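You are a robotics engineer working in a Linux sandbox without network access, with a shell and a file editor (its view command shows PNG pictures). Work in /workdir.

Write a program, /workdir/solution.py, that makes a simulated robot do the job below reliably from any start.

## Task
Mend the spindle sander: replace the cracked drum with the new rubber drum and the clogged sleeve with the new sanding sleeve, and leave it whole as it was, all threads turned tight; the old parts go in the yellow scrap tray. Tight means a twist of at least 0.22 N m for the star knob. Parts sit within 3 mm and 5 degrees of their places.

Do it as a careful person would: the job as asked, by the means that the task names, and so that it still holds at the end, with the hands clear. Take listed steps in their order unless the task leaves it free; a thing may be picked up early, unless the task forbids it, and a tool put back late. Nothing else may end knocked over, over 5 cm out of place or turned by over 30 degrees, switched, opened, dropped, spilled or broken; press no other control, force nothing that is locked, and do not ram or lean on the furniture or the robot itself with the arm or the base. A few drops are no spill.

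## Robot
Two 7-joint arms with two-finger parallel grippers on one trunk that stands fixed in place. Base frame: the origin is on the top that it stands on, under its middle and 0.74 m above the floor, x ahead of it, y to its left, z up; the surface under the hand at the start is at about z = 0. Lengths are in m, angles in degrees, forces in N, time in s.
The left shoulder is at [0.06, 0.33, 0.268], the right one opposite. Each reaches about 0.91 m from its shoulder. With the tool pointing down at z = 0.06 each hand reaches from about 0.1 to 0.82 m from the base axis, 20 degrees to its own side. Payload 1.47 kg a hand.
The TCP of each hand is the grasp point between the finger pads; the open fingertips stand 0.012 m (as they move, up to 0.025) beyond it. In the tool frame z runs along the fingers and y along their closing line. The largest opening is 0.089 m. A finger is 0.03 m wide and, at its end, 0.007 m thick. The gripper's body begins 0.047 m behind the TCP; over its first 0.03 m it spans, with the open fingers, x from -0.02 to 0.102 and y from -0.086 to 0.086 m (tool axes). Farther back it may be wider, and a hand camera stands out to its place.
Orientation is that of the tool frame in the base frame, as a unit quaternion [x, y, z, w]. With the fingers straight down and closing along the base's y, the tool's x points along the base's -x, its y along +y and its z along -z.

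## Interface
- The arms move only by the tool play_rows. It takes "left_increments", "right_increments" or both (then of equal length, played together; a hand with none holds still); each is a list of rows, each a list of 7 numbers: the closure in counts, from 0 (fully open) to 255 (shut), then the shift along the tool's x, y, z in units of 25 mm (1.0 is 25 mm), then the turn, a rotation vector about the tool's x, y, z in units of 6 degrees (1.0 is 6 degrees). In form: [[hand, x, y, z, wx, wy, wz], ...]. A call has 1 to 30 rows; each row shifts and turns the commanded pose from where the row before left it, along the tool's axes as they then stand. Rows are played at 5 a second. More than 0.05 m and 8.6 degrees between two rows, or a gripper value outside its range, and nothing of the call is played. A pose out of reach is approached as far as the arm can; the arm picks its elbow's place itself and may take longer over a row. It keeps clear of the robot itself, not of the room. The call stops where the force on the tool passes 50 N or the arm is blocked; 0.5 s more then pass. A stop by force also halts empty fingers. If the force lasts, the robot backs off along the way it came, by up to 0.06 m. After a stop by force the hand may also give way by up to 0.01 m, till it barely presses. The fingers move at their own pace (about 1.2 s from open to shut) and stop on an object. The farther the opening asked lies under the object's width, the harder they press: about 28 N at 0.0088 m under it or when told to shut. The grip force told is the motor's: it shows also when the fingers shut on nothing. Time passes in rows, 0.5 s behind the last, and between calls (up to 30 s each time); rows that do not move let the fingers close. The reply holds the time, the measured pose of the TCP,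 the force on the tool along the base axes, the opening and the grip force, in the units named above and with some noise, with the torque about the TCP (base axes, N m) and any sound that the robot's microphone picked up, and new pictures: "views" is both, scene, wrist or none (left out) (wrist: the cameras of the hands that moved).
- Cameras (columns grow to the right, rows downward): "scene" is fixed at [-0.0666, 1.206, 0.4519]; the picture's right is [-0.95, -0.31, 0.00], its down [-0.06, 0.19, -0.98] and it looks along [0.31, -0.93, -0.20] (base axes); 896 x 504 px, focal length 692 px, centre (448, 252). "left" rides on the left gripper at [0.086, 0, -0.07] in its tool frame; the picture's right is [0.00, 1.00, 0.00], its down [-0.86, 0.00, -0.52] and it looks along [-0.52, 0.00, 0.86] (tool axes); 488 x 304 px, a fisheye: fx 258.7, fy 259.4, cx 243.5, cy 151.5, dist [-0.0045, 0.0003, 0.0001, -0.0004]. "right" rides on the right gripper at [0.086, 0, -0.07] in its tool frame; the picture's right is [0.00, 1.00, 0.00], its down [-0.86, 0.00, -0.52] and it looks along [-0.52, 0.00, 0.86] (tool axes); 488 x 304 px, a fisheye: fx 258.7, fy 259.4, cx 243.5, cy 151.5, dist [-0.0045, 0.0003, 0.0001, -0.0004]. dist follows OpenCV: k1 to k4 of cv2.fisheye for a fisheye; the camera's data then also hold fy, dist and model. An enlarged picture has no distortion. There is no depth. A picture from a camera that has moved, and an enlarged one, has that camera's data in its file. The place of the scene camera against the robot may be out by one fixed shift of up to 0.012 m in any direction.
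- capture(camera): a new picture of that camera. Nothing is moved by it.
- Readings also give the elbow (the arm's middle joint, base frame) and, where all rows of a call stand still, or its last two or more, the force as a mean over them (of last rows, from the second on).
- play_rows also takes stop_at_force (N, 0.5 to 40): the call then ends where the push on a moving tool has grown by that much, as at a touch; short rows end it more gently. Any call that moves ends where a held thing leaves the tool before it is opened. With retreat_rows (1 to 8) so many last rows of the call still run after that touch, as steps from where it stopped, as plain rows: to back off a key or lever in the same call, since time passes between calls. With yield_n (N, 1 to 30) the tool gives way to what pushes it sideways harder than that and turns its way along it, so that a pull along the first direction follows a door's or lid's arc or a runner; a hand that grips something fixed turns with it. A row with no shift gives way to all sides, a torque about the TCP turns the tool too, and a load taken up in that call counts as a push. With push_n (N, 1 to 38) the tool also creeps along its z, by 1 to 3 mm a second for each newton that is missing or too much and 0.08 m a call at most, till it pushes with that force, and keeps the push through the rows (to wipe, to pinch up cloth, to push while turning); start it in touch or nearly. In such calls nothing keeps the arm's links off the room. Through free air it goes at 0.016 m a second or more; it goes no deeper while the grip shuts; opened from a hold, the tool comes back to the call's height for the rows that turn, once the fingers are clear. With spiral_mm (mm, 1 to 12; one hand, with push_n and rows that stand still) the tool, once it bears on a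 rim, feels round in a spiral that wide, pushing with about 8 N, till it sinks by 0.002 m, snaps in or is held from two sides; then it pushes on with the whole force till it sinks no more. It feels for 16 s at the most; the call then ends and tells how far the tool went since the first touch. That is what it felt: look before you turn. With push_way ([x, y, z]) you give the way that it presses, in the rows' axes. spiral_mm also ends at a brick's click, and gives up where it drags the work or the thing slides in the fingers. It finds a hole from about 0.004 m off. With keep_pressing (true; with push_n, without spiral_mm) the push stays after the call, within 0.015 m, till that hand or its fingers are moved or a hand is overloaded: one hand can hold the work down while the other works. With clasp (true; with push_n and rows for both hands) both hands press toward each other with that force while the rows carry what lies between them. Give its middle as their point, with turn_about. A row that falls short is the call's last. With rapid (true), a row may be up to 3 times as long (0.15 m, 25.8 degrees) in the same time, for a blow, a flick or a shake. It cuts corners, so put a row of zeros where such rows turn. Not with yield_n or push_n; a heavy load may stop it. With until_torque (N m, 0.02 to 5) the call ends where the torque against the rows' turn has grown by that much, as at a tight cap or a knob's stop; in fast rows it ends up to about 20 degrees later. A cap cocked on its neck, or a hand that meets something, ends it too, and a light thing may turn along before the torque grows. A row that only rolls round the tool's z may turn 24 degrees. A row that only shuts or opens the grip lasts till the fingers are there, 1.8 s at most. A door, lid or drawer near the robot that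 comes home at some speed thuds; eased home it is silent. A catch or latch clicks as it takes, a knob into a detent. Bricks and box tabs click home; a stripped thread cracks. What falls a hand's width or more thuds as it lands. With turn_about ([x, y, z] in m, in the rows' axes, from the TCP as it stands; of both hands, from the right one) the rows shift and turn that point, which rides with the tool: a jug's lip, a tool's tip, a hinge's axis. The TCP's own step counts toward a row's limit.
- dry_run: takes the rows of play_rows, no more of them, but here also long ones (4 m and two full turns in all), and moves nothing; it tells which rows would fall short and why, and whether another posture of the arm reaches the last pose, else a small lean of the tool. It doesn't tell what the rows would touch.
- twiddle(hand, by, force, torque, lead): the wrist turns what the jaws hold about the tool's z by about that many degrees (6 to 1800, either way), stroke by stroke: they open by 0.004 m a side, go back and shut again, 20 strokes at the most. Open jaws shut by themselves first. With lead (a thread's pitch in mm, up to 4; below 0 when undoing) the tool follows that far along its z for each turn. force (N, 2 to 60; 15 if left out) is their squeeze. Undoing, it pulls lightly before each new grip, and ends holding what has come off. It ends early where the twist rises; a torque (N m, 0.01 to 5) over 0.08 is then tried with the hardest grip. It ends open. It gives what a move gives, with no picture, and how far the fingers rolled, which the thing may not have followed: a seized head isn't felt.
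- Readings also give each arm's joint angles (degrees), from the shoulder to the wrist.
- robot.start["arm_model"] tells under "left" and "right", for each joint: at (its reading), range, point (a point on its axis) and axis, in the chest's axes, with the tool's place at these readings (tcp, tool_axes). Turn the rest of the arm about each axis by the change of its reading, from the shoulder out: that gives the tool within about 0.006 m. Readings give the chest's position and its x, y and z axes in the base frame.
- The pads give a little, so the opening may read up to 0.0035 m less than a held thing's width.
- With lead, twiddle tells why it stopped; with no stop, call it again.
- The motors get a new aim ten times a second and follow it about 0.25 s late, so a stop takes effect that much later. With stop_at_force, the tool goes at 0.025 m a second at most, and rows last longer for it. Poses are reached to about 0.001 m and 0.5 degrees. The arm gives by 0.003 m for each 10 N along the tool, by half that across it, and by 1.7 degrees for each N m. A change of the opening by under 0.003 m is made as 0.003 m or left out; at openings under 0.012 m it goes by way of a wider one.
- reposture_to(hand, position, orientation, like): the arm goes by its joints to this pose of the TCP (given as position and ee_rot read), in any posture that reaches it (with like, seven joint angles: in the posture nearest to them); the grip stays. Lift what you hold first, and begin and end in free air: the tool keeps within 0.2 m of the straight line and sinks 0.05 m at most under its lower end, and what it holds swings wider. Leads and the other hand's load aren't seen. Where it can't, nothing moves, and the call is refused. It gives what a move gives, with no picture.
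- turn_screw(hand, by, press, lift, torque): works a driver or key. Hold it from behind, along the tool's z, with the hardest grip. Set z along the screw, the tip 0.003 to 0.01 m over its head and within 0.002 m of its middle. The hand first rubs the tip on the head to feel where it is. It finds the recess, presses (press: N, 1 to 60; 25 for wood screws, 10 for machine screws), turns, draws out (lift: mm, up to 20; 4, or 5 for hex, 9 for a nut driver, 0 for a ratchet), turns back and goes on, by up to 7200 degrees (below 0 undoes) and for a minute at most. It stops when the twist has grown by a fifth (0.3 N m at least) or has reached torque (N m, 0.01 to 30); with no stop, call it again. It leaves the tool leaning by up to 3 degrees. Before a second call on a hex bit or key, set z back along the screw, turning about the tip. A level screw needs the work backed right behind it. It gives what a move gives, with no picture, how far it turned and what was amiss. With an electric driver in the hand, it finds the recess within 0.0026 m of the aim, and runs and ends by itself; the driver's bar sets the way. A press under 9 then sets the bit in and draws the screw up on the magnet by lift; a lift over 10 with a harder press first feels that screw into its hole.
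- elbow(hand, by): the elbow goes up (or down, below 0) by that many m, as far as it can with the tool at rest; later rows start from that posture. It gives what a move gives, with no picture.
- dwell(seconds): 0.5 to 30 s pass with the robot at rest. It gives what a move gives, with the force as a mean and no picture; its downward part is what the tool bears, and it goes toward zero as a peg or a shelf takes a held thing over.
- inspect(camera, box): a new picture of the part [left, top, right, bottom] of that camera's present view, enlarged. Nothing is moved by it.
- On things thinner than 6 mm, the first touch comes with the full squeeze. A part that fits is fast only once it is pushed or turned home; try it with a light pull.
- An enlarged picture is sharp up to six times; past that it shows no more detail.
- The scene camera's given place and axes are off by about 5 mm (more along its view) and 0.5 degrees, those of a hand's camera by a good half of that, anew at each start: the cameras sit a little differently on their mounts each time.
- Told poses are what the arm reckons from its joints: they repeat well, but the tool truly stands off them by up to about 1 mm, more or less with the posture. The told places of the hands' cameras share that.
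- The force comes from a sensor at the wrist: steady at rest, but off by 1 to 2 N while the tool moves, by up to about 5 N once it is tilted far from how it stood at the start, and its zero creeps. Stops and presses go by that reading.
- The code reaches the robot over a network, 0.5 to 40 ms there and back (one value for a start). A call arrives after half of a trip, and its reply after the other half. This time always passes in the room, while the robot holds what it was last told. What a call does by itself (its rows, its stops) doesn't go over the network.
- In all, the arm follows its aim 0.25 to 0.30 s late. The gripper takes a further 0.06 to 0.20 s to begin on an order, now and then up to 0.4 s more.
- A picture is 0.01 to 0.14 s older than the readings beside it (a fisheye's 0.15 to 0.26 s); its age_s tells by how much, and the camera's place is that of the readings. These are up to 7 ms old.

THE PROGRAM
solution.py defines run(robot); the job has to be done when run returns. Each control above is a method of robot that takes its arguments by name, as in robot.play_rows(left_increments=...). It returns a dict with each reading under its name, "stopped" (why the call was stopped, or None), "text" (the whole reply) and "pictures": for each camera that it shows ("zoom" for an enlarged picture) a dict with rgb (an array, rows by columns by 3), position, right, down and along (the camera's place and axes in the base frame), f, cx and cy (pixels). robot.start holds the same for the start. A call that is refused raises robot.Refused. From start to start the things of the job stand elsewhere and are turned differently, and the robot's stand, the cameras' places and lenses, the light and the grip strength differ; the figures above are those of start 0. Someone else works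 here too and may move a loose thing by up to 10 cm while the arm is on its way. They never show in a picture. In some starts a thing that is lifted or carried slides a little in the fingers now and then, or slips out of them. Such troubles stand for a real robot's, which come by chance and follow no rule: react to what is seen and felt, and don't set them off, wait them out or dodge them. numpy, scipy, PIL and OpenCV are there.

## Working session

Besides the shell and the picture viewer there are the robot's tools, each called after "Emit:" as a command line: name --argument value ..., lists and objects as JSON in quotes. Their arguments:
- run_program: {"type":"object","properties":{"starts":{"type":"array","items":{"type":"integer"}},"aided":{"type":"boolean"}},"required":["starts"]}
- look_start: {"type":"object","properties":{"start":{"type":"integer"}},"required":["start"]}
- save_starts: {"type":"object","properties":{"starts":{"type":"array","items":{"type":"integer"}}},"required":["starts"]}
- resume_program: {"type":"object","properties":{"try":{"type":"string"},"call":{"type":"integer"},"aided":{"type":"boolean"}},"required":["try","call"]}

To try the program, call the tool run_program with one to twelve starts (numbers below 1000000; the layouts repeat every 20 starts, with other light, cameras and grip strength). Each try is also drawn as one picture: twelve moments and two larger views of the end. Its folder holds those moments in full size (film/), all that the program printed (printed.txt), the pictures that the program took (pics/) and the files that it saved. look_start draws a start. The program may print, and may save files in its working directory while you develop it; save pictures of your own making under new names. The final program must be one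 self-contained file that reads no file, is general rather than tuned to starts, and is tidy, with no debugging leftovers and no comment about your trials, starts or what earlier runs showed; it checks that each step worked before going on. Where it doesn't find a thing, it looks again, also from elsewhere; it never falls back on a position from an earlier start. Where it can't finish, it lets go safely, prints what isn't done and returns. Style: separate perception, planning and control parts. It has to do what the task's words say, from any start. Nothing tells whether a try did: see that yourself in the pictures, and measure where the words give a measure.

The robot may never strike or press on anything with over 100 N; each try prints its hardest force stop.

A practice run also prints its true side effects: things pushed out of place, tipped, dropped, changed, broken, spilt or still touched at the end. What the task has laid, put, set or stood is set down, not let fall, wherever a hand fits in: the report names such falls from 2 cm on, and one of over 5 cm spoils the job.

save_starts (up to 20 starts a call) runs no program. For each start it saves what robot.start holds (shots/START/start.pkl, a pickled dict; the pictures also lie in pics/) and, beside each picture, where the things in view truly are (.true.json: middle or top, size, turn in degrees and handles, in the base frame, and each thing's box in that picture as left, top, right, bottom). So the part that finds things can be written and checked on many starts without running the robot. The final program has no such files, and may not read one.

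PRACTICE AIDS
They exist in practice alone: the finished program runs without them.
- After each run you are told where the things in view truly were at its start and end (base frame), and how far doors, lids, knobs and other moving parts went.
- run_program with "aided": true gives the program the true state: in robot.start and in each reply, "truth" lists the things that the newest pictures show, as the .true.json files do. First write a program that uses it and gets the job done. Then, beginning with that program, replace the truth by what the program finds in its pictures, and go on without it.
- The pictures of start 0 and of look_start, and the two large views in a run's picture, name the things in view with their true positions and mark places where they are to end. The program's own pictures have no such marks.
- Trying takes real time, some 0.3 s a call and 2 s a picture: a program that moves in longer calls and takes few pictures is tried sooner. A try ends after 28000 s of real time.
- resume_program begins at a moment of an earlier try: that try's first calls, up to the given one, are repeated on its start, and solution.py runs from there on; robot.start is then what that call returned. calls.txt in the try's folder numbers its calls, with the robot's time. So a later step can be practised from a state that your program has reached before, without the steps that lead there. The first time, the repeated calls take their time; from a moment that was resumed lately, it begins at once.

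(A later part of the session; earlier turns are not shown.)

```bash
cd /workdir && sed -n 1,520p prog/b_see.py
```

```text
# ======================================================================================
# Perception
# ======================================================================================

LIKELY, SURE = 0.45, 0.55  # matches from which a place is worth a closer look, and a part counts as seen
FAINT, BOLD = 0.5, 6.0  # strengths of an edge, in units of the picture's grain


class View:
    """A picture of a hand camera, placed by the hand's pose and the camera's mount error."""

    def __init__(self, picture, tcp, rot, opening, mount):
        self.picture, self.tcp, self.rot, self.opening = picture, tcp, rot, opening
        self.rgb = np.asarray(picture["rgb"], np.float32)
        self.focal = np.array([picture["f"], picture.get("fy", picture["f"])])
        self.middle = np.array([picture["cx"], picture["cy"]])
        self.blur = 0.8 if "dist" in picture else 1.5  # of its sharpest edges, in pixels
        self.free = np.ones(self.rgb.shape[:2], np.float32)
        self.remount(mount)
        self.cover(self._fingers())

    def remount(self, mount):
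        """Apply a mount error: a shift and a small turn, both in the camera's own axes."""
        u, _, v = np.linalg.svd(np.array([self.picture[key] for key in ("right", "down", "along")]))
        self.eye = self.tcp + (CAMERA_AXES @ CAMERA_PLACE + mount[:3]) @ (u @ v)
        self.axes = Rotation.from_rotvec(mount[3:]).as_matrix() @ u @ v

    def project(self, points):
        local = (points - self.eye) @ self.axes.T
        if "dist" in self.picture:
            off = np.hypot(local[..., 0], local[..., 1]) + 1e-9
            angle = np.arctan2(off, local[..., 2])
            scale = angle * np.polyval([*self.picture["dist"][::-1], 1.0], angle ** 2) / off
        else:
            scale = 1 / np.maximum(local[..., 2], 1e-4)
        return self.middle + self.focal * local[..., :2] * scale[..., None]

    def onto_level(self, pixels, z):
        """Where pixels of an enlarged picture meet a level plane."""
        rays = np.column_stack([(pixels - self.middle) / self.focal, np.ones(len(pixels))]) @ self.axes
        return self.eye + rays * ((z - self.eye[2]) / rays[:, 2])[:, None]

    def sample(self, image, points):
        """The image's values at the points; zero where they are out of the picture or behind a finger."""
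        image = np.asarray(image, np.float32)
        return read_pixels(image * (self.free if image.ndim == 2 else self.free[..., None]), self.project(points))

    def shows(self, points):
        return read_pixels(self.free, self.project(points)) > 0.99

    def cover(self, bodies, nearer_than=np.inf):
        """Disregard the pixels that show the given convex bodies, each a set of points."""
        self._edges = {}
        for body in bodies:
            ahead = body[(body - self.eye) @ self.axes[2] > 0.005]
            if len(ahead) and np.linalg.norm(body.mean(0) - self.eye) < nearer_than:
                corners = np.clip(self.project(ahead), -9000, 9000).astype(np.int32)
                cv2.fillConvexPoly(self.free, cv2.convexHull(corners), 0.0)

    def _fingers(self):
        gap, tip = self.opening / 2, fingertip(self.opening)
        for side in (1, -1):
            pad = grid_of([-0.016, 0.016], [side * (gap - 0.0012), side * (gap + 0.013)], [tip, -0.03])
            knuckle = grid_of([-0.02, 0.02], [side * (gap + 0.006), side * (gap + 0.04)], [tip - 0.04, -0.06])
            yield from (self.tcp + self.rot.apply(block) for block in (pad, knuckle))

    def edges(self, blur):
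        """Per pixel: the tensor of the colour steps there, in units of the grain, and whether the pixel counts."""
        if blur not in self._edges:
            soft = cv2.GaussianBlur(np.sqrt(self.rgb + 4), (0, 0), blur)
            across, down = (cv2.Sobel(soft, -1, *order) * blur * 0.31 for order in ((1, 0), (0, 1)))
            tensor = np.dstack([(a * b).sum(-1) for a, b in ((across, across), (across, down), (down, down))])
            grain = np.sqrt(np.percentile(tensor[..., 0] + tensor[..., 2], 25)) + 0.03
            self._edges[blur] = np.dstack([tensor / np.float32(grain) ** 2, self.free])
        return self._edges[blur]

    def tones(self):
        """Per pixel: the log ratios red to green and green to blue, and the brightness."""
        soft = cv2.GaussianBlur(self.rgb, (0, 0), 0.8) + 4
        return np.log(soft[..., 0] / soft[..., 1]), np.log(soft[..., 1] / soft[..., 2]), soft[..., 1]

    def coloured(self, colour):
        """The mask of the pixels that have the named colour."""
        redness, warmth, light = self.tones()
        neutral = redness + warmth < 0.3
        return {
            "red": redness > 0.5,
            "yellow": (warmth > 0.52) & (redness < 0.42) & (light > 35),
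            "black": (redness < 0.4) & ((light < 42) | (neutral & (light < 95))),
            "grey": ((redness < 0.2) & (warmth < 0.5) & (light < 150)) | (light < 40),
            "steel": (redness + warmth < 0.4) & (light > 50),
            "tan": (warmth > 0.13) & (warmth < 0.52) & (redness < 0.3) & (light > 45),
            "table": neutral & (light > 60),
        }[colour]


def read_pixels(image, pixels):
    """Interpolated values of an image at any array of pixels; zero outside the image."""
    flat = np.clip(pixels.reshape(-1, 2), -9, 9000).astype(np.float32)
    padded = np.concatenate([flat, np.zeros((1024 - len(flat) % 1024, 2), np.float32)]).reshape(-1, 1024, 2)
    values = cv2.remap(image, padded, None, cv2.INTER_LINEAR)
    return values.reshape(-1, *image.shape[2:])[:len(flat)].reshape(*pixels.shape[:-1], *image.shape[2:])


def circle(radius, height, count):
    angle = (np.arange(count) + 0.5) * 2 * np.pi / count
    radius = radius(angle) if callable(radius) else radius
    return np.column_stack([radius * np.cos(angle), radius * np.sin(angle), np.full(count, height)])


def hull(part, pose, spare=0.0):
    """Points that span a part."""
    rims = [circle(radius + spare, height, 16)
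            for radius, low, high in part.barrels for height in (low - spare, high + spare)]
    return pose.centre + np.vstack(rims) @ pose.frame.T


def lobe_radius(angle):
    """The star knob's head seen from above, with a lobe's tip at angle zero."""
    return 0.01915 + 0.0024 * np.cos(6 * angle)


def outline(part, eyes, density):
    """Edge points of a part, their directions and whether they show, for eyes in the part's frame."""
    loops = [circle(radius, height, int(density * (0.4 + 27 * radius))) for radius, height in part.rims]
    if part.lobed:
        loops += [circle(lobe_radius, height, 2 * density) for height in (0.0123, -0.0001)]
    points = [np.broadcast_to(loop, (len(eyes), *loop.shape)) for loop in loops]
    ways = [np.roll(loop, -1, 1) - np.roll(loop, 1, 1) for loop in points]
    for radius, low, high in part.barrels:
        girth = circle(lobe_radius if part.lobed and radius == part.radius else radius, 0.0, 60)
        sideways = (eyes[:, :1] * girth[:, 1] - eyes[:, 1:2] * girth[:, 0]) / (apart(eyes[:, None], girth) + 1e-9)
        heights, step = np.linspace(low, high, int(density * (high - low) / 0.18) + 3, retstep=True)
        for flank in (sideways.argmin(1), sideways.argmax(1)):
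            points.append(girth[flank, None] + heights[1:-1, None] * UP)
            ways.append(np.broadcast_to(UP * 2 * step, points[-1].shape))
    points, ways = np.concatenate(points, 1), np.concatenate(ways, 1)
    return points, ways, ~hidden(part, points, eyes[:, None] - points)


def hidden(part, points, sights):
    """Whether the sight lines from the points pass through the part itself."""
    nearest = -(points[..., :2] * sights[..., :2]).sum(-1) / ((sights[..., :2] ** 2).sum(-1) + 1e-12)
    climb = np.where(np.abs(sights[..., 2]) < 1e-9, 1e-9, sights[..., 2])
    result = np.zeros(points.shape[:-1], bool)
    for radius, low, high in part.barrels:
        radius = radius - (0.0025 if part.lobed else 0.0008)
        a, b = (low + 0.0008 - points[..., 2]) / climb, (high - 0.0008 - points[..., 2]) / climb
        first, last = np.maximum(np.minimum(a, b), 0), np.maximum(a, b)
        inmost = points[..., :2] + sights[..., :2] * np.clip(nearest, first, np.maximum(first, last))[..., None]
        result |= (last > first) & ((inmost ** 2).sum(-1) < radius ** 2)
    return result


def match(view, part, centres, frames, blur, strength, density=36):
    """For each pose, the share of the part's outline that lies on edges; one of the given strength counts half."""
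    points, ways, showing = outline(part, np.linalg.solve(frames, (view.eye - centres)[..., None])[..., 0], density)
    turned = frames.transpose(0, 2, 1)
    points = points @ turned + centres[:, None]
    pixels = view.project(points)
    along = view.project(points + 0.1 * ways @ turned) - pixels
    length = np.linalg.norm(along, axis=-1) + 1e-9
    x, y = along[..., 0] / length, along[..., 1] / length
    xx, xy, yy, free = np.moveaxis(read_pixels(view.edges(blur), pixels), -1, 0)
    lengthwise = np.maximum(xx * x ** 2 + 2 * xy * x * y + yy * y ** 2, 0)
    step = np.maximum(np.sqrt(np.maximum(xx + yy - lengthwise, 0)) - 2 * np.sqrt(lengthwise), 0)
    weight = length * showing * free
    return (weight * step / (step + strength)).sum(1) / np.maximum(weight.sum(1), 0.7 * (length * showing).sum(1))


def match_of(view, part, pose, strength=FAINT):
    return match(view, part, pose.centre[None], pose.frame[None], view.blur, strength)[0]


def climb_to_best(score, size, rounds=12):
    """The best trial of an evolving population that starts as standard normal numbers.

    score(trials, spread) rates the trials; spread tells how far the good ones still lie apart.
    """
    random = np.random.default_rng(0)
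    trials, spread = random.standard_normal((300 * size, size)), 1.0
    for _ in range(rounds):
        scores = np.where(np.abs(trials).max(1) < 3.5, score(trials, spread), -1.0)
        order = np.argsort(-scores)[:24]
        elite = trials[order]
        scatter = elite - elite.mean(0)
        spread = np.sqrt((scatter ** 2).mean())
        parents = elite[(random.random(176) ** 2 * len(elite)).astype(int)]
        steps = random.standard_normal((176, len(elite))) @ scatter * 0.8 / np.sqrt(len(elite))
        trials = np.vstack([elite, parents + steps])
    return elite[0], scores[order[0]]


def refine(view, part, pose, shifts, turns=()):
    """Fit a part's pose to a picture, free along the shifts and about the turns (rotation vectors).

    Their lengths tell how far off the given pose may be.
    """
    shifts, turns = np.reshape(shifts, (-1, 3)), np.radians(np.reshape(turns, (-1, 3)))
    pixels_off = view.focal[0] * np.linalg.norm(shifts, axis=1).max() / np.linalg.norm(pose.centre - view.eye)

    def poses(trials):
        frames = Rotation.from_rotvec(trials[:, len(shifts):] @ turns).as_matrix() @ pose.frame
        return pose.centre + trials[:, :len(shifts)] @ shifts, frames

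    def score(trials, spread):
        blur = view.blur * 2 ** int(np.clip(np.log2(spread * pixels_off / view.blur / 2 + 1e-9), 0, 2))
        return match(view, part, *poses(trials), blur, BOLD)

    centres, frames = poses(climb_to_best(score, len(shifts) + len(turns))[0][None])
    return Pose(centres[0], frames[0])


def colour_share(view, part, pose):
    """The share of the part's surface, as the camera sees it, that has the part's colour."""
    radius, low, high = part.barrels[-1]
    skin = np.vstack([circle(radius - 0.002 * part.lobed, z, 36) for z in np.linspace(low, high, 8)[1:-1]])
    outward, areas = skin * [1, 1, 0] / radius, np.full(len(skin), 2 * (high - low) / len(skin))
    if not part.hollow:
        faces = np.vstack([circle(k * radius, z, 18) for z in (low, high) for k in (0.55, 0.77)])
        skin, outward = np.vstack([skin, faces]), np.vstack([outward, np.repeat([-UP, UP], 36, axis=0)])
        areas = np.r_[areas, np.full(len(faces), radius / 36)]
    points = pose.centre + skin @ pose.frame.T
    sights = view.eye - points
    facing = ((outward @ pose.frame.T) * sights).sum(1) / np.linalg.norm(sights, axis=1)
    weights = areas * facing * (facing > 0.25) * view.shows(points)
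    return np.average(view.sample(view.coloured(part.colour), points), weights=weights) if weights.any() else 1.0


def likeness(view, part, pose):
    """The part's match in a pose, or zero if the colour there is not its own."""
    return match_of(view, part, pose) * (colour_share(view, part, pose) > 0.4)


def refine_resting(view, part, pose, off):
    """Fit a part that rests on a level surface and may be about `off` from the given place."""
    standing = abs(pose.frame[2, 2]) > 0.98
    turns = [] if standing and not part.lobed else [8 * UP]
    return refine(view, part, pose, off * np.eye(3)[:2], turns)


def refine_perched(view, part, pose):
    """Fit a part that leans on the spindle, free in every way."""
    return refine(view, part, pose, 0.003 * np.eye(3), 8 * pose.frame.T[:3 if part.lobed else 2])


def refine_on_spindle(view, part, pose, calibrated):
    """Fit a part that is on the spindle, at about the given height."""
    play = 0.0004 if calibrated else 0.003
    return refine(view, part, pose, np.diag([play, play, 0.002]), [20 * UP] if part.lobed else [])


def refine_held(view, part, pose):
    """Fit a part between the pads: it can slide along them and swivel, but not leave their middle.

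    Returns its pose and match.
    """
    x, y, z = view.rot.as_matrix().T
    loss = max(0.0, 1 - view.opening / part.width) if part.soft else 0.0
    squash = np.eye(3) - loss * np.outer(y, y) + 0.2 * loss * np.outer(x, x)
    start = Pose(pose.centre, squash @ pose.frame)
    roll = [2 * pose.frame[:, 2]] if part.lobed else []
    fitted = refine(view, part, start, [0.0015 * x, 0.0004 * y], roll)
    slid = refine(view, part, start, [0.005 * x, 0.005 * z, 0.0004 * y], [6 * y] + roll)
    gain = match_of(view, part, slid, BOLD) - match_of(view, part, fitted, BOLD)
    if gain > 0.06 or np.linalg.norm(fitted.centre - pose.centre) > 0.002:
        fitted = slid
    u, _, v = np.linalg.svd(fitted.frame)
    return Pose(fitted.centre, u @ v), match_of(view, part, fitted)


def tilted_frames(part, tilts):
    """The different ways in which a part can be turned about the vertical, at each of the tilts."""
    angles = []
    for tilt in tilts:
        period = 360 if tilt % 180 else 60 if part.lobed else 15
        angles += [(yaw, tilt, 30) for yaw in range(0, period, 15)]
    return Rotation.from_euler("ZYZ", angles, degrees=True).as_matrix()


def on_bare_surface(view, part, pose):
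    """Whether the surface that the part would rest on shows round it. A printed picture fails this."""
    floor = pose.centre[2] - depth_below_centre(part, pose.frame)
    if floor < TRAY_FLOOR_Z / 2:
        surface = bench_mask(view)
    else:
        surface = view.coloured("yellow" if floor < TRAY_RIM_Z else "table")
    ring = at(pose.centre, floor) + circle(np.hypot(part.radius, part.half) + 0.006, 0.0, 12)
    return view.sample(surface, ring).sum() >= 2.5


def rough_poses(view, part, supports, tilts):
    """Distinct poses that suit a wide picture, best first, with the part's lowest point level with a support."""
    window = int(view.focal[0] * 2 * part.radius / np.linalg.norm(supports - view.eye, axis=1).min(initial=1.0)) + 1
    share = cv2.blur(view.coloured(part.colour).astype(np.float32), (window, window))
    supports = supports[view.sample(share, supports + part.half * UP) > 0.05]
    found, blur = [], 1.6 if window > 40 else 0.8
    for frame in tilted_frames(part, tilts):
        for first in range(0, len(supports), 4000):
            centres = supports[first:first + 4000] + depth_below_centre(part, frame) * UP
            scores = match(view, part, centres, np.broadcast_to(frame, (len(centres), 3, 3)), blur, FAINT, 18)
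            found += [(scores[i], Pose(centres[i], frame)) for i in np.argsort(-scores)[:25]]
    distinct = []
    for _, pose in sorted(found, key=lambda item: -item[0]):
        if len(distinct) < 10 and not any(np.linalg.norm(pose.centre - other.centre) < 0.012 and
                                          abs(pose.frame[:, 2] @ other.frame[:, 2]) > 0.8 for other in distinct):
            distinct.append(pose)
    return distinct


def best_few(view, part, poses):
    """Those of the poses that are worth a closer look."""
    rated = sorted(((likeness(view, part, pose), pose) for pose in poses), key=lambda item: -item[0])
    return [pose for quality, pose in rated[:3] if quality > LIKELY]


def suggest_resting(view, part, supports, tilt):
    """The likeliest poses of a part that rests on one of the supports at a tilt."""
    fits = [refine_resting(view, part, pose, 0.002) for pose in rough_poses(view, part, supports, [tilt])]
    return best_few(view, part, [pose for pose in fits if on_bare_surface(view, part, pose)])


def suggest_on_spindle(view, part, spindle):
    """The likeliest pose of a part that is on the spindle, at its seat or above."""
    supports = grid_of(spindle[:1], spindle[1:], np.arange(part.seat - part.half, STUD_TOP_Z + 0.002, 0.002))
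    return rough_poses(view, part, supports, [0])[:1]


def suggest_perched(view, part, spindle):
    """The likeliest poses of a part that has been caught askew by the spindle or by what is on it."""
    offsets = np.arange(-0.024, 0.025, 0.004)
    supports = at(spindle, 0.0) + grid_of(offsets, offsets, [TABLE_Z + 0.004, 0.152, 0.164, 0.176])
    poses = rough_poses(view, part, supports, range(0, 91, 15))
    return best_few(view, part, [refine_perched(view, part, pose) for pose in poses[:4]])


def level_grid(step, z):
    """Points of a level plane over the work area, as an array of x by y by 3."""
    xs, ys = (np.arange(low, high, step) for low, high in WORK_AREA)
    return grid_of(xs, ys, [z]).reshape(len(xs), len(ys), 3)


def find_ring(views):
    """The middle of the red ring on the sander's grey table, or None."""
    step = 0.003
    points = level_grid(step, TABLE_Z)
    radius = np.hypot(*np.mgrid[-24:25, -24:25]) * step

    def share(layer, inner, outer):
        band = ((radius >= inner) & (radius < outer)).astype(np.float32)
        return cv2.filter2D(layer, -1, band / band.sum(), borderType=cv2.BORDER_CONSTANT)

    votes = np.zeros(points.shape[:2])
    for view in views:
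        red, grey = (view.sample(view.coloured(colour), points) for colour in ("red", "table"))
        vote = (share(red, 0.027, 0.04) - share(red, 0, 0.016)) * share(grey, 0.047, 0.07)
        votes += np.where(vote > 0.2, vote, 0)
    best = np.unravel_index(votes.argmax(), votes.shape)
    return points[best][:2] if votes[best] > 0.4 else None


def ring_edge(view, middle):
    """Pixels on the outer edge of the red ring, in an enlarged picture."""
    radii = RING_RADIUS + np.arange(-0.012, 0.012, 0.0001)
    spokes = at(middle, TABLE_Z) + circle(1.0, 0.0, 120)[:, None] * radii[:, None]
    soft = cv2.GaussianBlur(view.rgb, (0, 0), 1.0)
    tint, red = view.sample(soft[..., 0] - soft[..., 1], spokes), view.sample(view.coloured("red"), spokes)
    grey = view.sample(view.coloured("table"), spokes)
    fall = np.maximum(-np.gradient(tint, axis=1), 0) ** 2
    pixels = []
    for k, j in enumerate((tint[:, :-8] - tint[:, 8:]).argmax(1) + 4):
        if 15 <= j < len(radii) - 15 and red[k, j - 15] > 0.9 and grey[k, j + 15] > 0.9:
            near = slice(j - 10, j + 11)
            pixels.append(np.average(view.project(spokes[k, near]), 0, fall[k, near] + 1e-9))
    return np.reshape(pixels, (-1, 2))


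def ring_middle(view, guess):
    """The ring's middle from one enlarged picture, or None if too little of it shows."""
    edge = ring_edge(view, guess)
    if len(edge) < 45:
        return None
    points = view.onto_level(edge, TABLE_Z)
    return least_squares(lambda middle: (apart(points, middle) - RING_RADIUS) / 0.0003, guess, x_scale=1e-3,
                         loss="soft_l1").x


def calibrate_on_ring(views, middle):
    """From pictures of the ring with the hand turned, find the camera's mount error and the ring's middle.

    Returns None if the ring hardly shows, or if its edge does not come out round.
    """
    edges = [ring_edge(view, middle) for view in views]
    if min(len(edge) for edge in edges) < 35:
        return None
    usual = np.array([0.0025, 0.0025, 0.005] + [np.radians(0.3)] * 3)

    def misses(guess):
        for view in views:
            view.remount(guess[:6])
        return np.concatenate([apart(view.onto_level(edge, TABLE_Z), guess[6:]) - RING_RADIUS
                               for view, edge in zip(views, edges)])

    fit = least_squares(lambda guess: np.r_[misses(guess) / 0.001, guess[:6] / usual], np.r_[np.zeros(6), middle],
                        x_scale=1e-3, loss="soft_l1")
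    return (fit.x[:6], fit.x[6:]) if np.median(np.abs(misses(fit.x))) < 0.0005 else None


def fit_box(views, colour, z, guess, off, turn):
    """Fit a level rectangle of one colour at height z. Returns it and its match."""
    along = np.linspace(-0.85, 0.85, 12)
    sides = [(np.array(normal), np.abs(normal[::-1])) for normal in ((1, 0), (-1, 0), (0, 1), (0, -1))]
    inside, outside = (np.array([(normal + k * way) * guess.half + normal * sign * gap for normal, way in sides
                                 for k in along for gap in (0.002, 0.006, 0.014)]) for sign in (-1, 1))
    masks = [view.coloured(colour).astype(np.float32) for view in views]

    def score(trials, _):
        angle = np.radians(guess.yaw + turn * trials[:, 2:])
        centres, total = guess.centre + off * trials[:, :2], 0.0
        for band, sign in ((inside, 1), (outside, -1)):
            x = centres[:, :1] + np.cos(angle) * band[:, 0] - np.sin(angle) * band[:, 1]
            y = centres[:, 1:] + np.sin(angle) * band[:, 0] + np.cos(angle) * band[:, 1]
            points = np.stack([x, y, np.full_like(x, z)], -1)
            for view, mask in zip(views, masks):
                total = total + sign * view.sample(mask, points).mean(1)
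        return total

    best, quality = climb_to_best(score, 3)
    return Box(guess.centre + off * best[:2], guess.yaw + turn * best[2], guess.half), quality


def find_table(views, spindle):
    return fit_box(views, "table", TABLE_Z, Box(spindle, 0.0, TABLE_HALF), 0.008, 50.0)[0]


def find_tray(views):
    """The rim of the yellow tray, or None."""
    step = 0.004
    points = level_grid(step, TRAY_RIM_Z)
    yellow = sum(view.sample(view.coloured("yellow"), points) for view in views)
    share = cv2.blur(yellow, (int(0.13 / step),) * 2)
    best = np.unravel_index(share.argmax(), share.shape)
    if share[best] < 0.4:
        return None
    tray, quality = fit_box(views, "yellow", TRAY_RIM_Z, Box(points[best][:2], 0.0, TRAY_HALF), 0.015, 50.0)
    return tray if quality > 0.4 else None


def bench_mask(view):
    """The pixels that show the bare brown bench."""
    redness, warmth, light = view.tones()
    brown = (redness > 0.1) & (redness < 0.4) & (warmth > 0.12) & (warmth < 0.48) & (light > 25)
    if brown.mean() < 0.03:
        return np.zeros(brown.shape, np.float32)
    usual = [np.median(layer[brown]) for layer in (redness, warmth, light)]
    bench = (np.abs(redness - usual[0]) < 0.1) & (np.abs(warmth - usual[1]) < 0.13) & (light > 0.3 * usual[2])
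    return cv2.erode(cv2.medianBlur(bench.astype(np.uint8), 3), np.ones((3, 3), np.uint8)).astype(np.float32)


class Relief:
    """How high things may stand over each place: whatever is seen in front of bare bench is free."""

    STEP, LEVELS = 0.01, np.arange(0.0, 0.31, 0.02)

    def __init__(self):
        self.points = level_grid(self.STEP, 0.0)
        self.heights = np.full(self.points.shape[:2], self.LEVELS[-1], np.float32)

    def carve(self, view):
        mask = bench_mask(view)
        for z in self.LEVELS[self.LEVELS < view.eye[2] - 0.03]:
            free = view.sample(mask, self.points + z * UP) > 0.9
            self.heights[free] = np.minimum(self.heights[free], z)

    def height(self, points):
        cells = np.rint((points[..., :2] - self.points[0, 0, :2]) / self.STEP).astype(int)
        cells = np.clip(cells, 0, np.array(self.heights.shape) - 1)
        return self.heights[cells[..., 0], cells[..., 1]]
```

```bash
cd /workdir && cat prog/c_plan.py prog/d_ctl.py
```

```text
# ======================================================================================
# Planning
# ======================================================================================

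Held = namedtuple("Held", "part pose")  # the pose is in the tool frame
Stance = namedtuple("Stance", "tcp rot")

SPARE = 0.02  # kept under the hand and its load on the way
SWING_Z, SWING_RADIUS = 0.38, 0.55  # an arm changes its posture at least so high, and at most so far out
FOLDED_GAP = 0.205  # the least distance from shoulder to wrist, unless the wrist is flipped
ELBOW_ROOM = 0.245  # kept between the tool and the other arm's base
BENCH_AHEAD = 0.32  # the hands keep to the bench within this much beyond the spindle
MAX_TWIST = 135.0  # of the wrist, either way from its middle
MAX_LEAN = 25.0  # of the tool, for work on the spindle
RIGHTING_LEANS = (-55.0, 78.0)  # the tool's least and most lean when it stands a fallen part up

BODY_POINTS = np.vstack([  # of the knuckles, the camera, the palm and the wrist, in the tool frame
    grid_of([-0.022, 0.0, 0.022], np.linspace(-0.088, 0.088, 13), [-0.047]),
    grid_of(np.linspace(0.04, 0.11, 6), [-0.034, -0.012, 0.012, 0.034], [-0.047, -0.1]),
    grid_of([-0.04, 0.04], np.linspace(-0.06, 0.06, 7), [-0.077]),
    *(circle(0.06, -back, 12) for back in (0.12, 0.18, 0.24, 0.31))])


def finger_points(opening):
    gap, tip = opening / 2, fingertip(opening)
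    rows = [(gap, tip), (gap + 0.009, tip), (gap + 0.018, tip - 0.025), (gap + 0.035, tip - 0.05)]
    return np.array([(x, side * y, z) for x in (-0.016, 0, 0.016) for side in (1, -1) for y, z in rows])


def hand_points(opening, held=None):
    """Points that span a hand and its load, in the tool frame."""
    points = [BODY_POINTS, finger_points(opening)]
    if held:
        points += [hull(held.part, held.pose), ends_of(held.part, held.pose)]
    return np.vstack(points)


def downward(yaw, lean=0.0):
    """The tool pointing down with its fingers level; a positive lean raises the camera's side."""
    return spin(yaw) * Rotation.from_euler("y", 180.0 + lean, degrees=True)


def yaw_of(rot):
    return bearing_of(rot.apply([0, 1, 0])) - 90.0


def lean_of(rot):
    x, _, z = rot.as_matrix()[2]
    return np.degrees(np.arctan2(x, -z))


def easy_yaw(side, place):
    """The tool's yaw at which the wrist is in the middle of its range."""
    return bearing_of(np.asarray(place)[:2] - ARM_BASES[side]) + 180.0


def twist_of(side, stance):
    return wrap(yaw_of(stance.rot) - easy_yaw(side, stance.tcp))


def twisted(side, tcp, twist, lean=0.0):
    """The stance at a place with the wrist at a twist."""
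    return Stance(np.asarray(tcp, float), downward(easy_yaw(side, tcp) + twist, lean))


def twist_range(side, place, span=2 * MAX_TWIST):
    """The least and most twist at a place, no more than a span apart, with the camera clear of both arms."""
    twists = np.arange(-MAX_TWIST, MAX_TWIST + 1, 5.0)
    angles = np.radians(easy_yaw(side, place) + twists)
    cameras = np.asarray(place)[:2] - 0.11 * np.column_stack([np.cos(angles), np.sin(angles)])
    clear = np.min([apart(cameras, base) for base in ARM_BASES.values()], axis=0) > 0.155
    runs = np.split(twists[clear], np.flatnonzero(np.diff(twists[clear]) > 5) + 1)
    low, high = max(runs, key=len)[[0, -1]] if clear.any() else (0.0, 0.0)
    half = min(span, high - low) / 2
    middle = np.clip(0.0, low + half, high - half)
    return middle - half, middle + half


def eye_of(stance):
    return stance.tcp + stance.rot.apply(CAMERA_PLACE)


def other_side(side):
    return "left" if side == "right" else "right"


def wrist_gap(side, stance):
    """How far the wrist is from the shoulder. Under FOLDED_GAP the elbow cannot fold far enough."""
    return np.linalg.norm(stance.tcp - stance.rot.apply([0, 0, 0.247]) - at(ARM_BASES[side], SHOULDER_Z))


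def strokes(side, spindle, knob, way):
    """The twists at which the wrist begins and ends each stroke on the knob, ten turns in all.

    way is 1 to undo and -1 to tighten. Each stroke begins with the pads on two pairs of lobes.
    """
    first, last = twist_range(side, spindle)[::way]
    lobe, turned = bearing_of(knob.frame[:, 0]) - easy_yaw(side, spindle), 0.0
    while turned < 3600:
        start = first + way * (way * (lobe - first) % 60)
        yield start, last
        lobe, turned = last, turned + max(abs(last - start), 30)


def into_tool(pose, stance):
    return Pose(stance.rot.inv().apply(pose.centre - stance.tcp), stance.rot.inv().as_matrix() @ pose.frame)


def out_of_tool(pose, stance):
    return Pose(stance.tcp + stance.rot.apply(pose.centre), stance.rot.as_matrix() @ pose.frame)


def righting_lean(held):
    """The tool's lean at which the held part stands as it does in the sander."""
    x, _, z = held.pose.frame[:, 2]
    middle = np.mean(RIGHTING_LEANS)
    return wrap(np.degrees(np.arctan2(x, -z)) - middle, 180 if held.part.reversible else 360) + middle


def stance_over(held, rot, place, foot_z):
    """The stance that has the held part over a place, with its lowest point at a height."""
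    depth = depth_below_centre(held.part, rot.as_matrix() @ held.pose.frame)
    return Stance(at(place, foot_z + depth) - rot.apply(held.pose.centre), rot)


def raised(stance, by):
    return Stance(stance.tcp + by * UP, stance.rot)


def open_width(part):
    return 2 * part.radius + 0.022


def aligned(rot, part, pose):
    """The tool turned a little, so that the pads meet two pairs of lobes or the sides of a lying part."""
    if is_lying(part, pose):
        return spin(wrap(bearing_of(pose.frame[:, 2]) - yaw_of(rot), 180)) * rot
    return spin(wrap(bearing_of(pose.frame[:, 0]) - yaw_of(rot), 60)) * rot if part.lobed else rot


def parking(side):
    """Where an idle hand waits, out of the other's way."""
    return twisted(side, at(ARM_BASES[side] + [0.205, 0.26 if side == "left" else -0.26], 0.42), 0.0)


def lookouts(side):
    """Stances from which a hand's camera sees its half of the bench."""
    sign = 1 if side == "left" else -1
    posts = [((0.37, 0.10), 180), ((0.30, 0.12), 60), ((0.38, 0.36), 180), ((0.28, 0.45), 100), ((0.25, 0.0), 170)]
    return [Stance(np.array([x, sign * y, 0.43]), downward(sign * yaw)) for (x, y), yaw in posts]


class Scene:
    """What is known of the workplace, and the stances and routes that it allows."""

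    def __init__(self):
        self.relief = Relief()
        self.spindle = self.table = self.tray = None
        self.poses = {}  # of the parts that are at rest and whose place is known
        self.variety = 0  # how freely stances are picked; it grows so that a failed one isn't just repeated
        self._random = np.random.default_rng(0)

    def on_spindle(self, pose):
        return apart(pose.centre, self.spindle) < 0.008 and pose.centre[2] > TABLE_Z + 0.025

    def at_spindle(self, pose):
        return apart(pose.centre, self.spindle) < 0.036

    def move_spindle(self, place):
        """Note a better place for the spindle, and so for what is on it."""
        for part, pose in self.poses.items():
            if self.on_spindle(pose):
                self.poses[part] = Pose(at(place, pose.centre[2]), pose.frame)
        self.spindle = place

    def in_tray(self, pose):
        return within(self.tray, pose.centre, -0.015) and pose.centre[2] < TRAY_RIM_Z + 0.005

    def is_seated(self, part, pose):
        return (apart(pose.centre, self.spindle) < 0.0025 and abs(pose.centre[2] - part.seat) < 0.0028
                and tilt_of(part, pose) < 4)

    def floor(self, points):
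        """The height of the surface that a part would rest on."""
        return np.where(within(self.table, points), TABLE_Z, np.where(within(self.tray, points), TRAY_FLOOR_Z, 0.0))

    def in_sight(self, eye, points):
        """Whether the points show from the eye, or the sander's table hides them."""
        share = np.clip((TABLE_Z - points[..., 2:]) / (eye[2] - points[..., 2:]), 0, 1)
        return (points[..., 2] >= TABLE_Z) | ~within(self.table, points + share * (eye - points))

    def supports(self, eye, around, radius):
        """Points of the surfaces that a part may rest on, within a radius and in sight of the eye."""
        points = level_grid(0.004, 0.0).reshape(-1, 3)
        points = points[(apart(points, around) < radius) & (points[:, 0] < self.spindle[0] + BENCH_AHEAD)]
        top = at([0, 0], TABLE_Z) + points[within(self.table, points) & (apart(points, self.spindle) > 0.03)]
        points = points[~within(self.table, points, -0.01)]
        points[:, 2] = TRAY_FLOOR_Z * within(self.tray, points)
        free = self.in_sight(eye, points + 0.025 * UP)
        free &= within(self.tray, points, -0.012) | ~within(self.tray, points, 0.008)
        for foot in (np.zeros(2), *ARM_BASES.values()):
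            free &= apart(points, foot) > 0.07
        return np.vstack([top, points[free]])

    def bodies(self, ignoring):
        """The spindle and the known parts but one, each as points that span it."""
        shaft = at(self.spindle, 0.0) + np.vstack([circle(0.008, z, 8) for z in (TABLE_Z, STUD_TOP_Z)])
        return [shaft] + [hull(part, pose, 0.002) for part, pose in self.poses.items() if part is not ignoring]

    def skyline(self, points, ignoring=None):
        """The height of whatever stands at the points, leaving out one part."""
        height = self.relief.height(points)
        for pose in self.poses.values():
            height = np.where(apart(points, pose.centre) < 0.055, 0.0, height)
        for box, top in ((self.table, TABLE_Z), (self.tray, TRAY_RIM_Z)):
            height = np.where(within(box, points, 0.04), np.minimum(height, top), height)
        height = np.where(within(self.tray, points, 0.005), TRAY_RIM_Z, height)
        height = np.where(within(self.tray, points, -0.012), TRAY_FLOOR_Z, height)
        height = np.where(within(self.table, points, 0.008), TABLE_Z, height)
        height = np.where(apart(points, self.spindle) < 0.016, STUD_TOP_Z, height)
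        for part, pose in self.poses.items():
            if part is not ignoring:
                spread = np.hypot(part.radius, part.half) if is_lying(part, pose) else part.radius
                near = apart(points, pose.centre) < spread + 0.008
                height = np.where(near, np.maximum(height, top_of(part, pose)), height)
        return height

    def room_under(self, stance, tool_points, ignoring=None):
        points = stance.tcp + stance.rot.apply(tool_points)
        return (points[:, 2] - self.skyline(points, ignoring)).min()

    def clearance(self, stance, opening, ignoring=None):
        """The room that a stance leaves; fingertips are allowed right down to the surface."""
        return min(self.room_under(stance, BODY_POINTS, ignoring),
                   self.room_under(stance, finger_points(opening), ignoring) + SPARE, SPARE)

    def route(self, side, start, goal, points):
        """Stances that lead up, round the arm's base, as low as is safe for the points, and down to the goal."""
        base = ARM_BASES[side]
        ends = np.array([[apart(s.tcp, base), bearing_of(s.tcp[:2] - base), twist_of(side, s), lean_of(s.rot)]
                         for s in (start, goal)])
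        way = [twisted(side, at(base, 0.0) + spin(bearing).apply([radius, 0, 0]), twist, lean)
               for radius, bearing, twist, lean in np.linspace(*ends, 61)]
        safe = SPARE - min(self.room_under(stance, points) for stance in way)
        legs = int(np.clip(np.ceil(abs(ends[1, 1] - ends[0, 1]) / 25), 1, 6))
        heights = np.linspace(max(safe, start.tcp[2]), max(safe, goal.tcp[2]), legs + 1)
        return [raised(stance, z) for stance, z in zip(way[::60 // legs], heights)] + [goal]

    def sides_for(self, place, preferred):
        """The hands that have room to work at a place: the nearer first, but on the table the preferred one."""
        sides = sorted(ARM_BASES, key=lambda side: apart(place, ARM_BASES[side]))
        if within(self.table, place):
            sides = [preferred, other_side(preferred)]
        return [side for side in sides if apart(place, ARM_BASES[other_side(side)]) > ELBOW_ROOM]

    def ranked(self, side, options, opening, ignoring=None):
        """The stances that leave room, best first. options: (stance, extra cost)."""
        rated = []
        for stance, cost in options:
            twist, (low, high) = twist_of(side, stance), twist_range(side, stance.tcp)
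            elbow_room = apart(stance.tcp, ARM_BASES[other_side(side)]) - ELBOW_ROOM
            room = self.clearance(stance, opening, ignoring) if low <= twist <= high and elbow_room > 0 else -1.0
            if room > 0:
                cost += (abs(twist) / 40 + abs(lean_of(stance.rot)) / 4 + 500 * (SPARE - room)
                         + 100 * max(0.24 - wrist_gap(side, stance), 0) + 30 * max(0.07 - elbow_room, 0))
                rated.append((cost + self.variety * self._random.random(), stance))
        return [stance for _, stance in sorted(rated, key=lambda item: item[0])]

    def overlooks(self, side, place, height, points):
        """Stances that look down on a place from up to three sides, from a height or from as low as there is room."""
        low, high = twist_range(side, place, 200)
        stances = [twisted(side, at(place, self.floor(place) + height), twist) for twist in ((low + high) / 2, low, high)]
        stances = [raised(stance, max(SPARE - self.room_under(stance, points), 0.0)) for stance in stances]
        return sorted(stances, key=lambda stance: not self.in_sight(eye_of(stance), at(place, self.floor(place))))

    def grasp(self, part, pose, rot):
        """The stance in which a tool so turned takes the part."""
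        lean = lean_of(rot)
        if tilt_of(part, pose) < 25 and abs(lean) < MAX_LEAN:
            return Stance(pose.centre + part.reach * UP, rot)
        _, low, high = max(part.barrels)
        middle = pose.centre + pose.frame[:, 2] * (low + high) / 2
        tip = fingertip(2 * part.radius)
        lowest = rot.apply([[-0.015, 0, tip], [0.015, 0, tip]])[:, 2].min()
        sunk = max(self.floor(pose.centre) + 0.0045 - middle[2] - lowest, 0.0)
        way = rot.apply([-0.012 * np.clip(lean / 30, -1, 1), 0, tip])
        return Stance(middle + way * sunk / way[2], rot)

    def grasps(self, side, part):
        """Stances to take a part in. One that has fallen is taken so that the wrist can right it."""
        pose, options = self.poses[part], []
        if is_lying(part, pose):
            yaws = bearing_of(pose.frame[:, 2]) + np.array([0, 180])
        elif part.lobed:
            yaws = bearing_of(pose.frame[:, 0]) + np.arange(0, 360, 60)
        else:
            yaws = easy_yaw(side, pose.centre) + np.arange(0, 360, 15)
        if tilt_of(part, pose) > 25:
            leans, rises = range(-30, 61, 10), [0.0, 0.012]
        elif part.reversible:
            leans, rises = (10, 0, -5, -10, -15, -20), [0.0, 0.012]
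        else:
            leans, rises = (0, -8), [0.0]
        for yaw, lean, rise in grid_of(yaws, leans, rises):
            stance = raised(self.grasp(part, pose, downward(yaw, lean)), rise)
            later = abs(righting_lean(Held(part, into_tool(pose, stance))))
            options.append((stance, max(later - MAX_LEAN, 0) / 2 + 400 * rise))
        return self.ranked(side, options, open_width(part), part)

    def set_downs(self, side, held, box, floor_z):
        """Stances that stand the held part on a free spot of a box, as upright as the wrist allows."""
        margin = held.part.radius + (0.008 if box is self.table else 0.022)
        wanted, options = np.clip(righting_lean(held), *RIGHTING_LEANS), []
        for local in grid_of(*(np.linspace(margin - half, half - margin, 7) for half in box.half), [0.0]):
            spot, to_edge = box.centre + spin(box.yaw).apply(local)[:2], min(box.half - np.abs(local[:2]))
            others = [apart(spot, pose.centre) for pose in self.poses.values()] + [apart(spot, self.spindle)]
            if min(others) > 0.062:
                to_fetch = [apart(spot, pose.centre) for part, pose in self.poses.items() if part in NEW_PARTS]
                cost = (30 * max(0.085 - min(others), 0) + 50 * max(0.05 - to_edge, 0)
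                        + 10 * max(0.25 - min(to_fetch, default=1.0), 0))
                options += [(stance_over(held, downward(yaw, lean), spot, floor_z), cost + (wanted - lean) / 2)
                            for yaw in easy_yaw(side, spot) + np.arange(0, 360, 30)
                            for lean in {wanted, min(wanted, 60.0)}]
        return self.ranked(side, options, open_width(held.part))

    def fittings(self, side, held, twist):
        """Stances that hold the part upright just over the stud, nearest to a twist of the wrist first."""
        twists = sorted(np.linspace(*twist_range(side, self.spindle), 9),
                        key=lambda other: abs(other - twist) + 10 * self.variety * self._random.random())
        rots = [twisted(side, at(self.spindle, 0.0), other, righting_lean(held)).rot for other in twists]
        return [stance_over(held, rot, self.spindle, STUD_TOP_Z + 0.008) for rot in rots]


# ======================================================================================
# Control
# ======================================================================================

class Hand:
    """One arm with its gripper and camera."""

    def __init__(self, robot, side):
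        self.robot, self.side = robot, side
        self.mount = np.zeros(6)  # the camera's mount error
        self.spindle = None  # the spindle's place by this arm's own reckoning, once it is calibrated
        self.held = None
        self.hitch = None  # why the last rows did not run to their end
        self._read(robot.start)
        self.aim = self.stance  # the commanded stance, from which rows go on
        self.asked = min(self.opening, FULL_OPENING)

    def _read(self, reply):
        def reading(name):
            return reply[self.side + "_" + name]

        self.stance = Stance(np.array(reading("position")), Rotation.from_quat(reading("ee_rot")))
        self.opening, self.squeeze = reading("opening"), reading("grasp_force")
        self.flipped = abs(reading("joint angles")[4]) > 110
        return reply

    def _row(self, shift=(0, 0, 0), turn=(0, 0, 0)):
        closure = np.clip(255 * (1 - self.asked / FULL_OPENING), 0, 255)
        return [float(value) for value in (closure, *np.divide(shift, 0.025), *np.divide(turn, 6))]

    def _rows(self, stances, step, turn):
        """Rows from the present aim through the stances. The wrist never goes round by the back."""
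        rows, start = [], self.aim
        for end in stances:
            swing = (twist_of(self.side, end) - twist_of(self.side, start)
                     + wrap(easy_yaw(self.side, end.tcp) - easy_yaw(self.side, start.tcp)))
            rest = (start.rot.inv() * spin(-swing) * end.rot).as_rotvec(degrees=True)
            count = int(np.ceil(max(np.linalg.norm(end.tcp - start.tcp) / step,
                                    (abs(swing) + np.linalg.norm(rest)) / turn, 1e-6)))
            before = start.rot
            for k in range(1, count + 1):
                after = spin(swing * k / count) * start.rot * Rotation.from_rotvec(rest * k / count, degrees=True)
                rows.append(self._row(before.inv().apply(end.tcp - start.tcp) / count,
                                      (before.inv() * after).as_rotvec(degrees=True)))
                before = after
            start = end
        return rows

    def _play(self, rows, **options):
        """Play rows. Returns whether they ran to their end."""
        for first in range(0, len(rows), 30):
            reply = self._read(self.robot.play_rows(**{self.side + "_increments": rows[first:first + 30]}, **options))
            self.hitch = reply["stopped"] or next((key for key in reply if "out of reach" in key), None)
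            if self.hitch:
                self.aim = self.stance
                return False
        return True

    def reaches(self, stances):
        rows = self._rows(stances, 0.25, 70)
        return "every row is in reach" in self.robot.dry_run(**{self.side + "_increments": rows[:30]})

    def move(self, *stances, step=0.03):
        """Move through free air, from where the tool is measured to be, and come to rest."""
        self.aim = self.stance
        rows = self._rows(stances, step, 8) + [self._row()] * 2
        self.aim = stances[-1]
        if not self._play(rows):
            raise Trouble("the %s hand was stopped on its way (%s)" % (self.side, self.hitch))

    def ease(self, *stances, force, step=0.004):
        """Move slowly and stop at a touch. Returns whether the hand got there."""
        rows = self._rows(stances, step, 8)
        self.aim = stances[-1]
        return self._play(rows, stop_at_force=force)

    def holds_fast(self):
        """Pull lightly on what the fingers hold. Returns whether it resists."""
        self.ease(raised(self.aim, 0.004), force=4, step=0.002)
        return "force" in (self.hitch or "")

    def feel_in(self, force):
        """Press down and feel round in a small spiral for the way in."""
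        way = [float(value) for value in self.aim.rot.inv().apply(-UP)]
        self._play([self._row()] * 5, push_n=force, spiral_mm=4, push_way=way)
        self.aim = self.stance

    def roll(self, degrees, **options):
        """Turn an upright tool about its own axis; positive is clockwise from above."""
        count = int(np.ceil(abs(degrees) / 24))
        self.aim = Stance(self.aim.tcp, self.aim.rot * spin(degrees))
        return self._play([self._row(turn=(0, 0, degrees / count))] * count, **options)

    def tighten(self, torque):
        """Screw on what is between the fingers. Returns whether the torque was reached."""
        reply = self._read(self.robot.twiddle(hand=self.side, by=720, force=30, torque=torque, lead=THREAD_PITCH * 1000))
        self.aim, self.asked = self.stance, self.opening
        return "torque asked for" in (reply["stopped"] or "")

    def grip(self, width):
        self.asked = min(width, FULL_OPENING)
        self._play([self._row()])

    def grips(self, width=None):
        """Whether the fingers press on something; if a width is given, on something about that wide."""
        return self.squeeze > 3 and (width is None or -0.007 < self.opening - width < 0.005)

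    def rise(self):
        """Go up, and in if the arm is stretched, till the hand is high over everything."""
        if self.stance.tcp[2] < SWING_Z - 0.01:
            outward = self.aim.tcp[:2] - ARM_BASES[self.side]
            place = ARM_BASES[self.side] + outward * min(1.0, SWING_RADIUS / np.linalg.norm(outward))
            self.move(Stance(at(place, SWING_Z), self.aim.rot))

    def swing_to(self, stance, flipped=False):
        """Go by the joints, high over the bench, into an easy posture.

        With the wrist flipped, the hand hangs on the near side of the forearm and gets closer to its own base.
        """
        self.rise()
        sign = 1 if self.side == "right" else -1
        roll = -sign * twist_of(self.side, stance)
        flip = np.copysign(160, roll)
        like = [sign * wrap(easy_yaw(self.side, stance.tcp) - 180), -15, 0, 110]
        like += [flip, -85, roll - flip] if flipped else [0, 85, roll]
        reply = self._read(self.robot.reposture_to(hand=self.side, position=stance.tcp.tolist(),
                                                   orientation=stance.rot.as_quat().tolist(),
                                                   like=[float(angle) for angle in like]))
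        self.aim = self.stance if reply["stopped"] else stance
        self.move(stance)

    def unflip(self):
        if self.flipped:
            self.swing_to(lookouts(self.side)[0])

    def _view(self, picture):
        return View(picture, self.stance.tcp, self.stance.rot, self.opening, self.mount)

    def first_view(self):
        return self._view(self.robot.start["pictures"][self.side])

    def look(self):
        return self._view(self.robot.capture(camera=self.side)["pictures"][self.side])

    def zoom(self, centres, radius):
        """An enlarged picture of what lies within a radius of the given points."""
        right, down, along = self.stance.rot.apply(CAMERA_AXES)
        wide = self._view(dict(self.robot.start["pictures"][self.side], right=right, down=down, along=along))
        pixels = wide.project(np.reshape(centres, (-1, 1, 3)) + radius * np.array([right, -right, down, -down]))
        low, high = pixels.min((0, 1)), pixels.max((0, 1))
        size = np.array(wide.rgb.shape[1::-1])
        side = int(np.clip((high - low).max(), 60, size.min()))
        corner = np.clip((low + high - side) / 2, 0, size - side).astype(int).tolist()
        box = corner + [value + side for value in corner]
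        return self._view(self.robot.inspect(camera=self.side, box=box)["pictures"]["zoom"])
```

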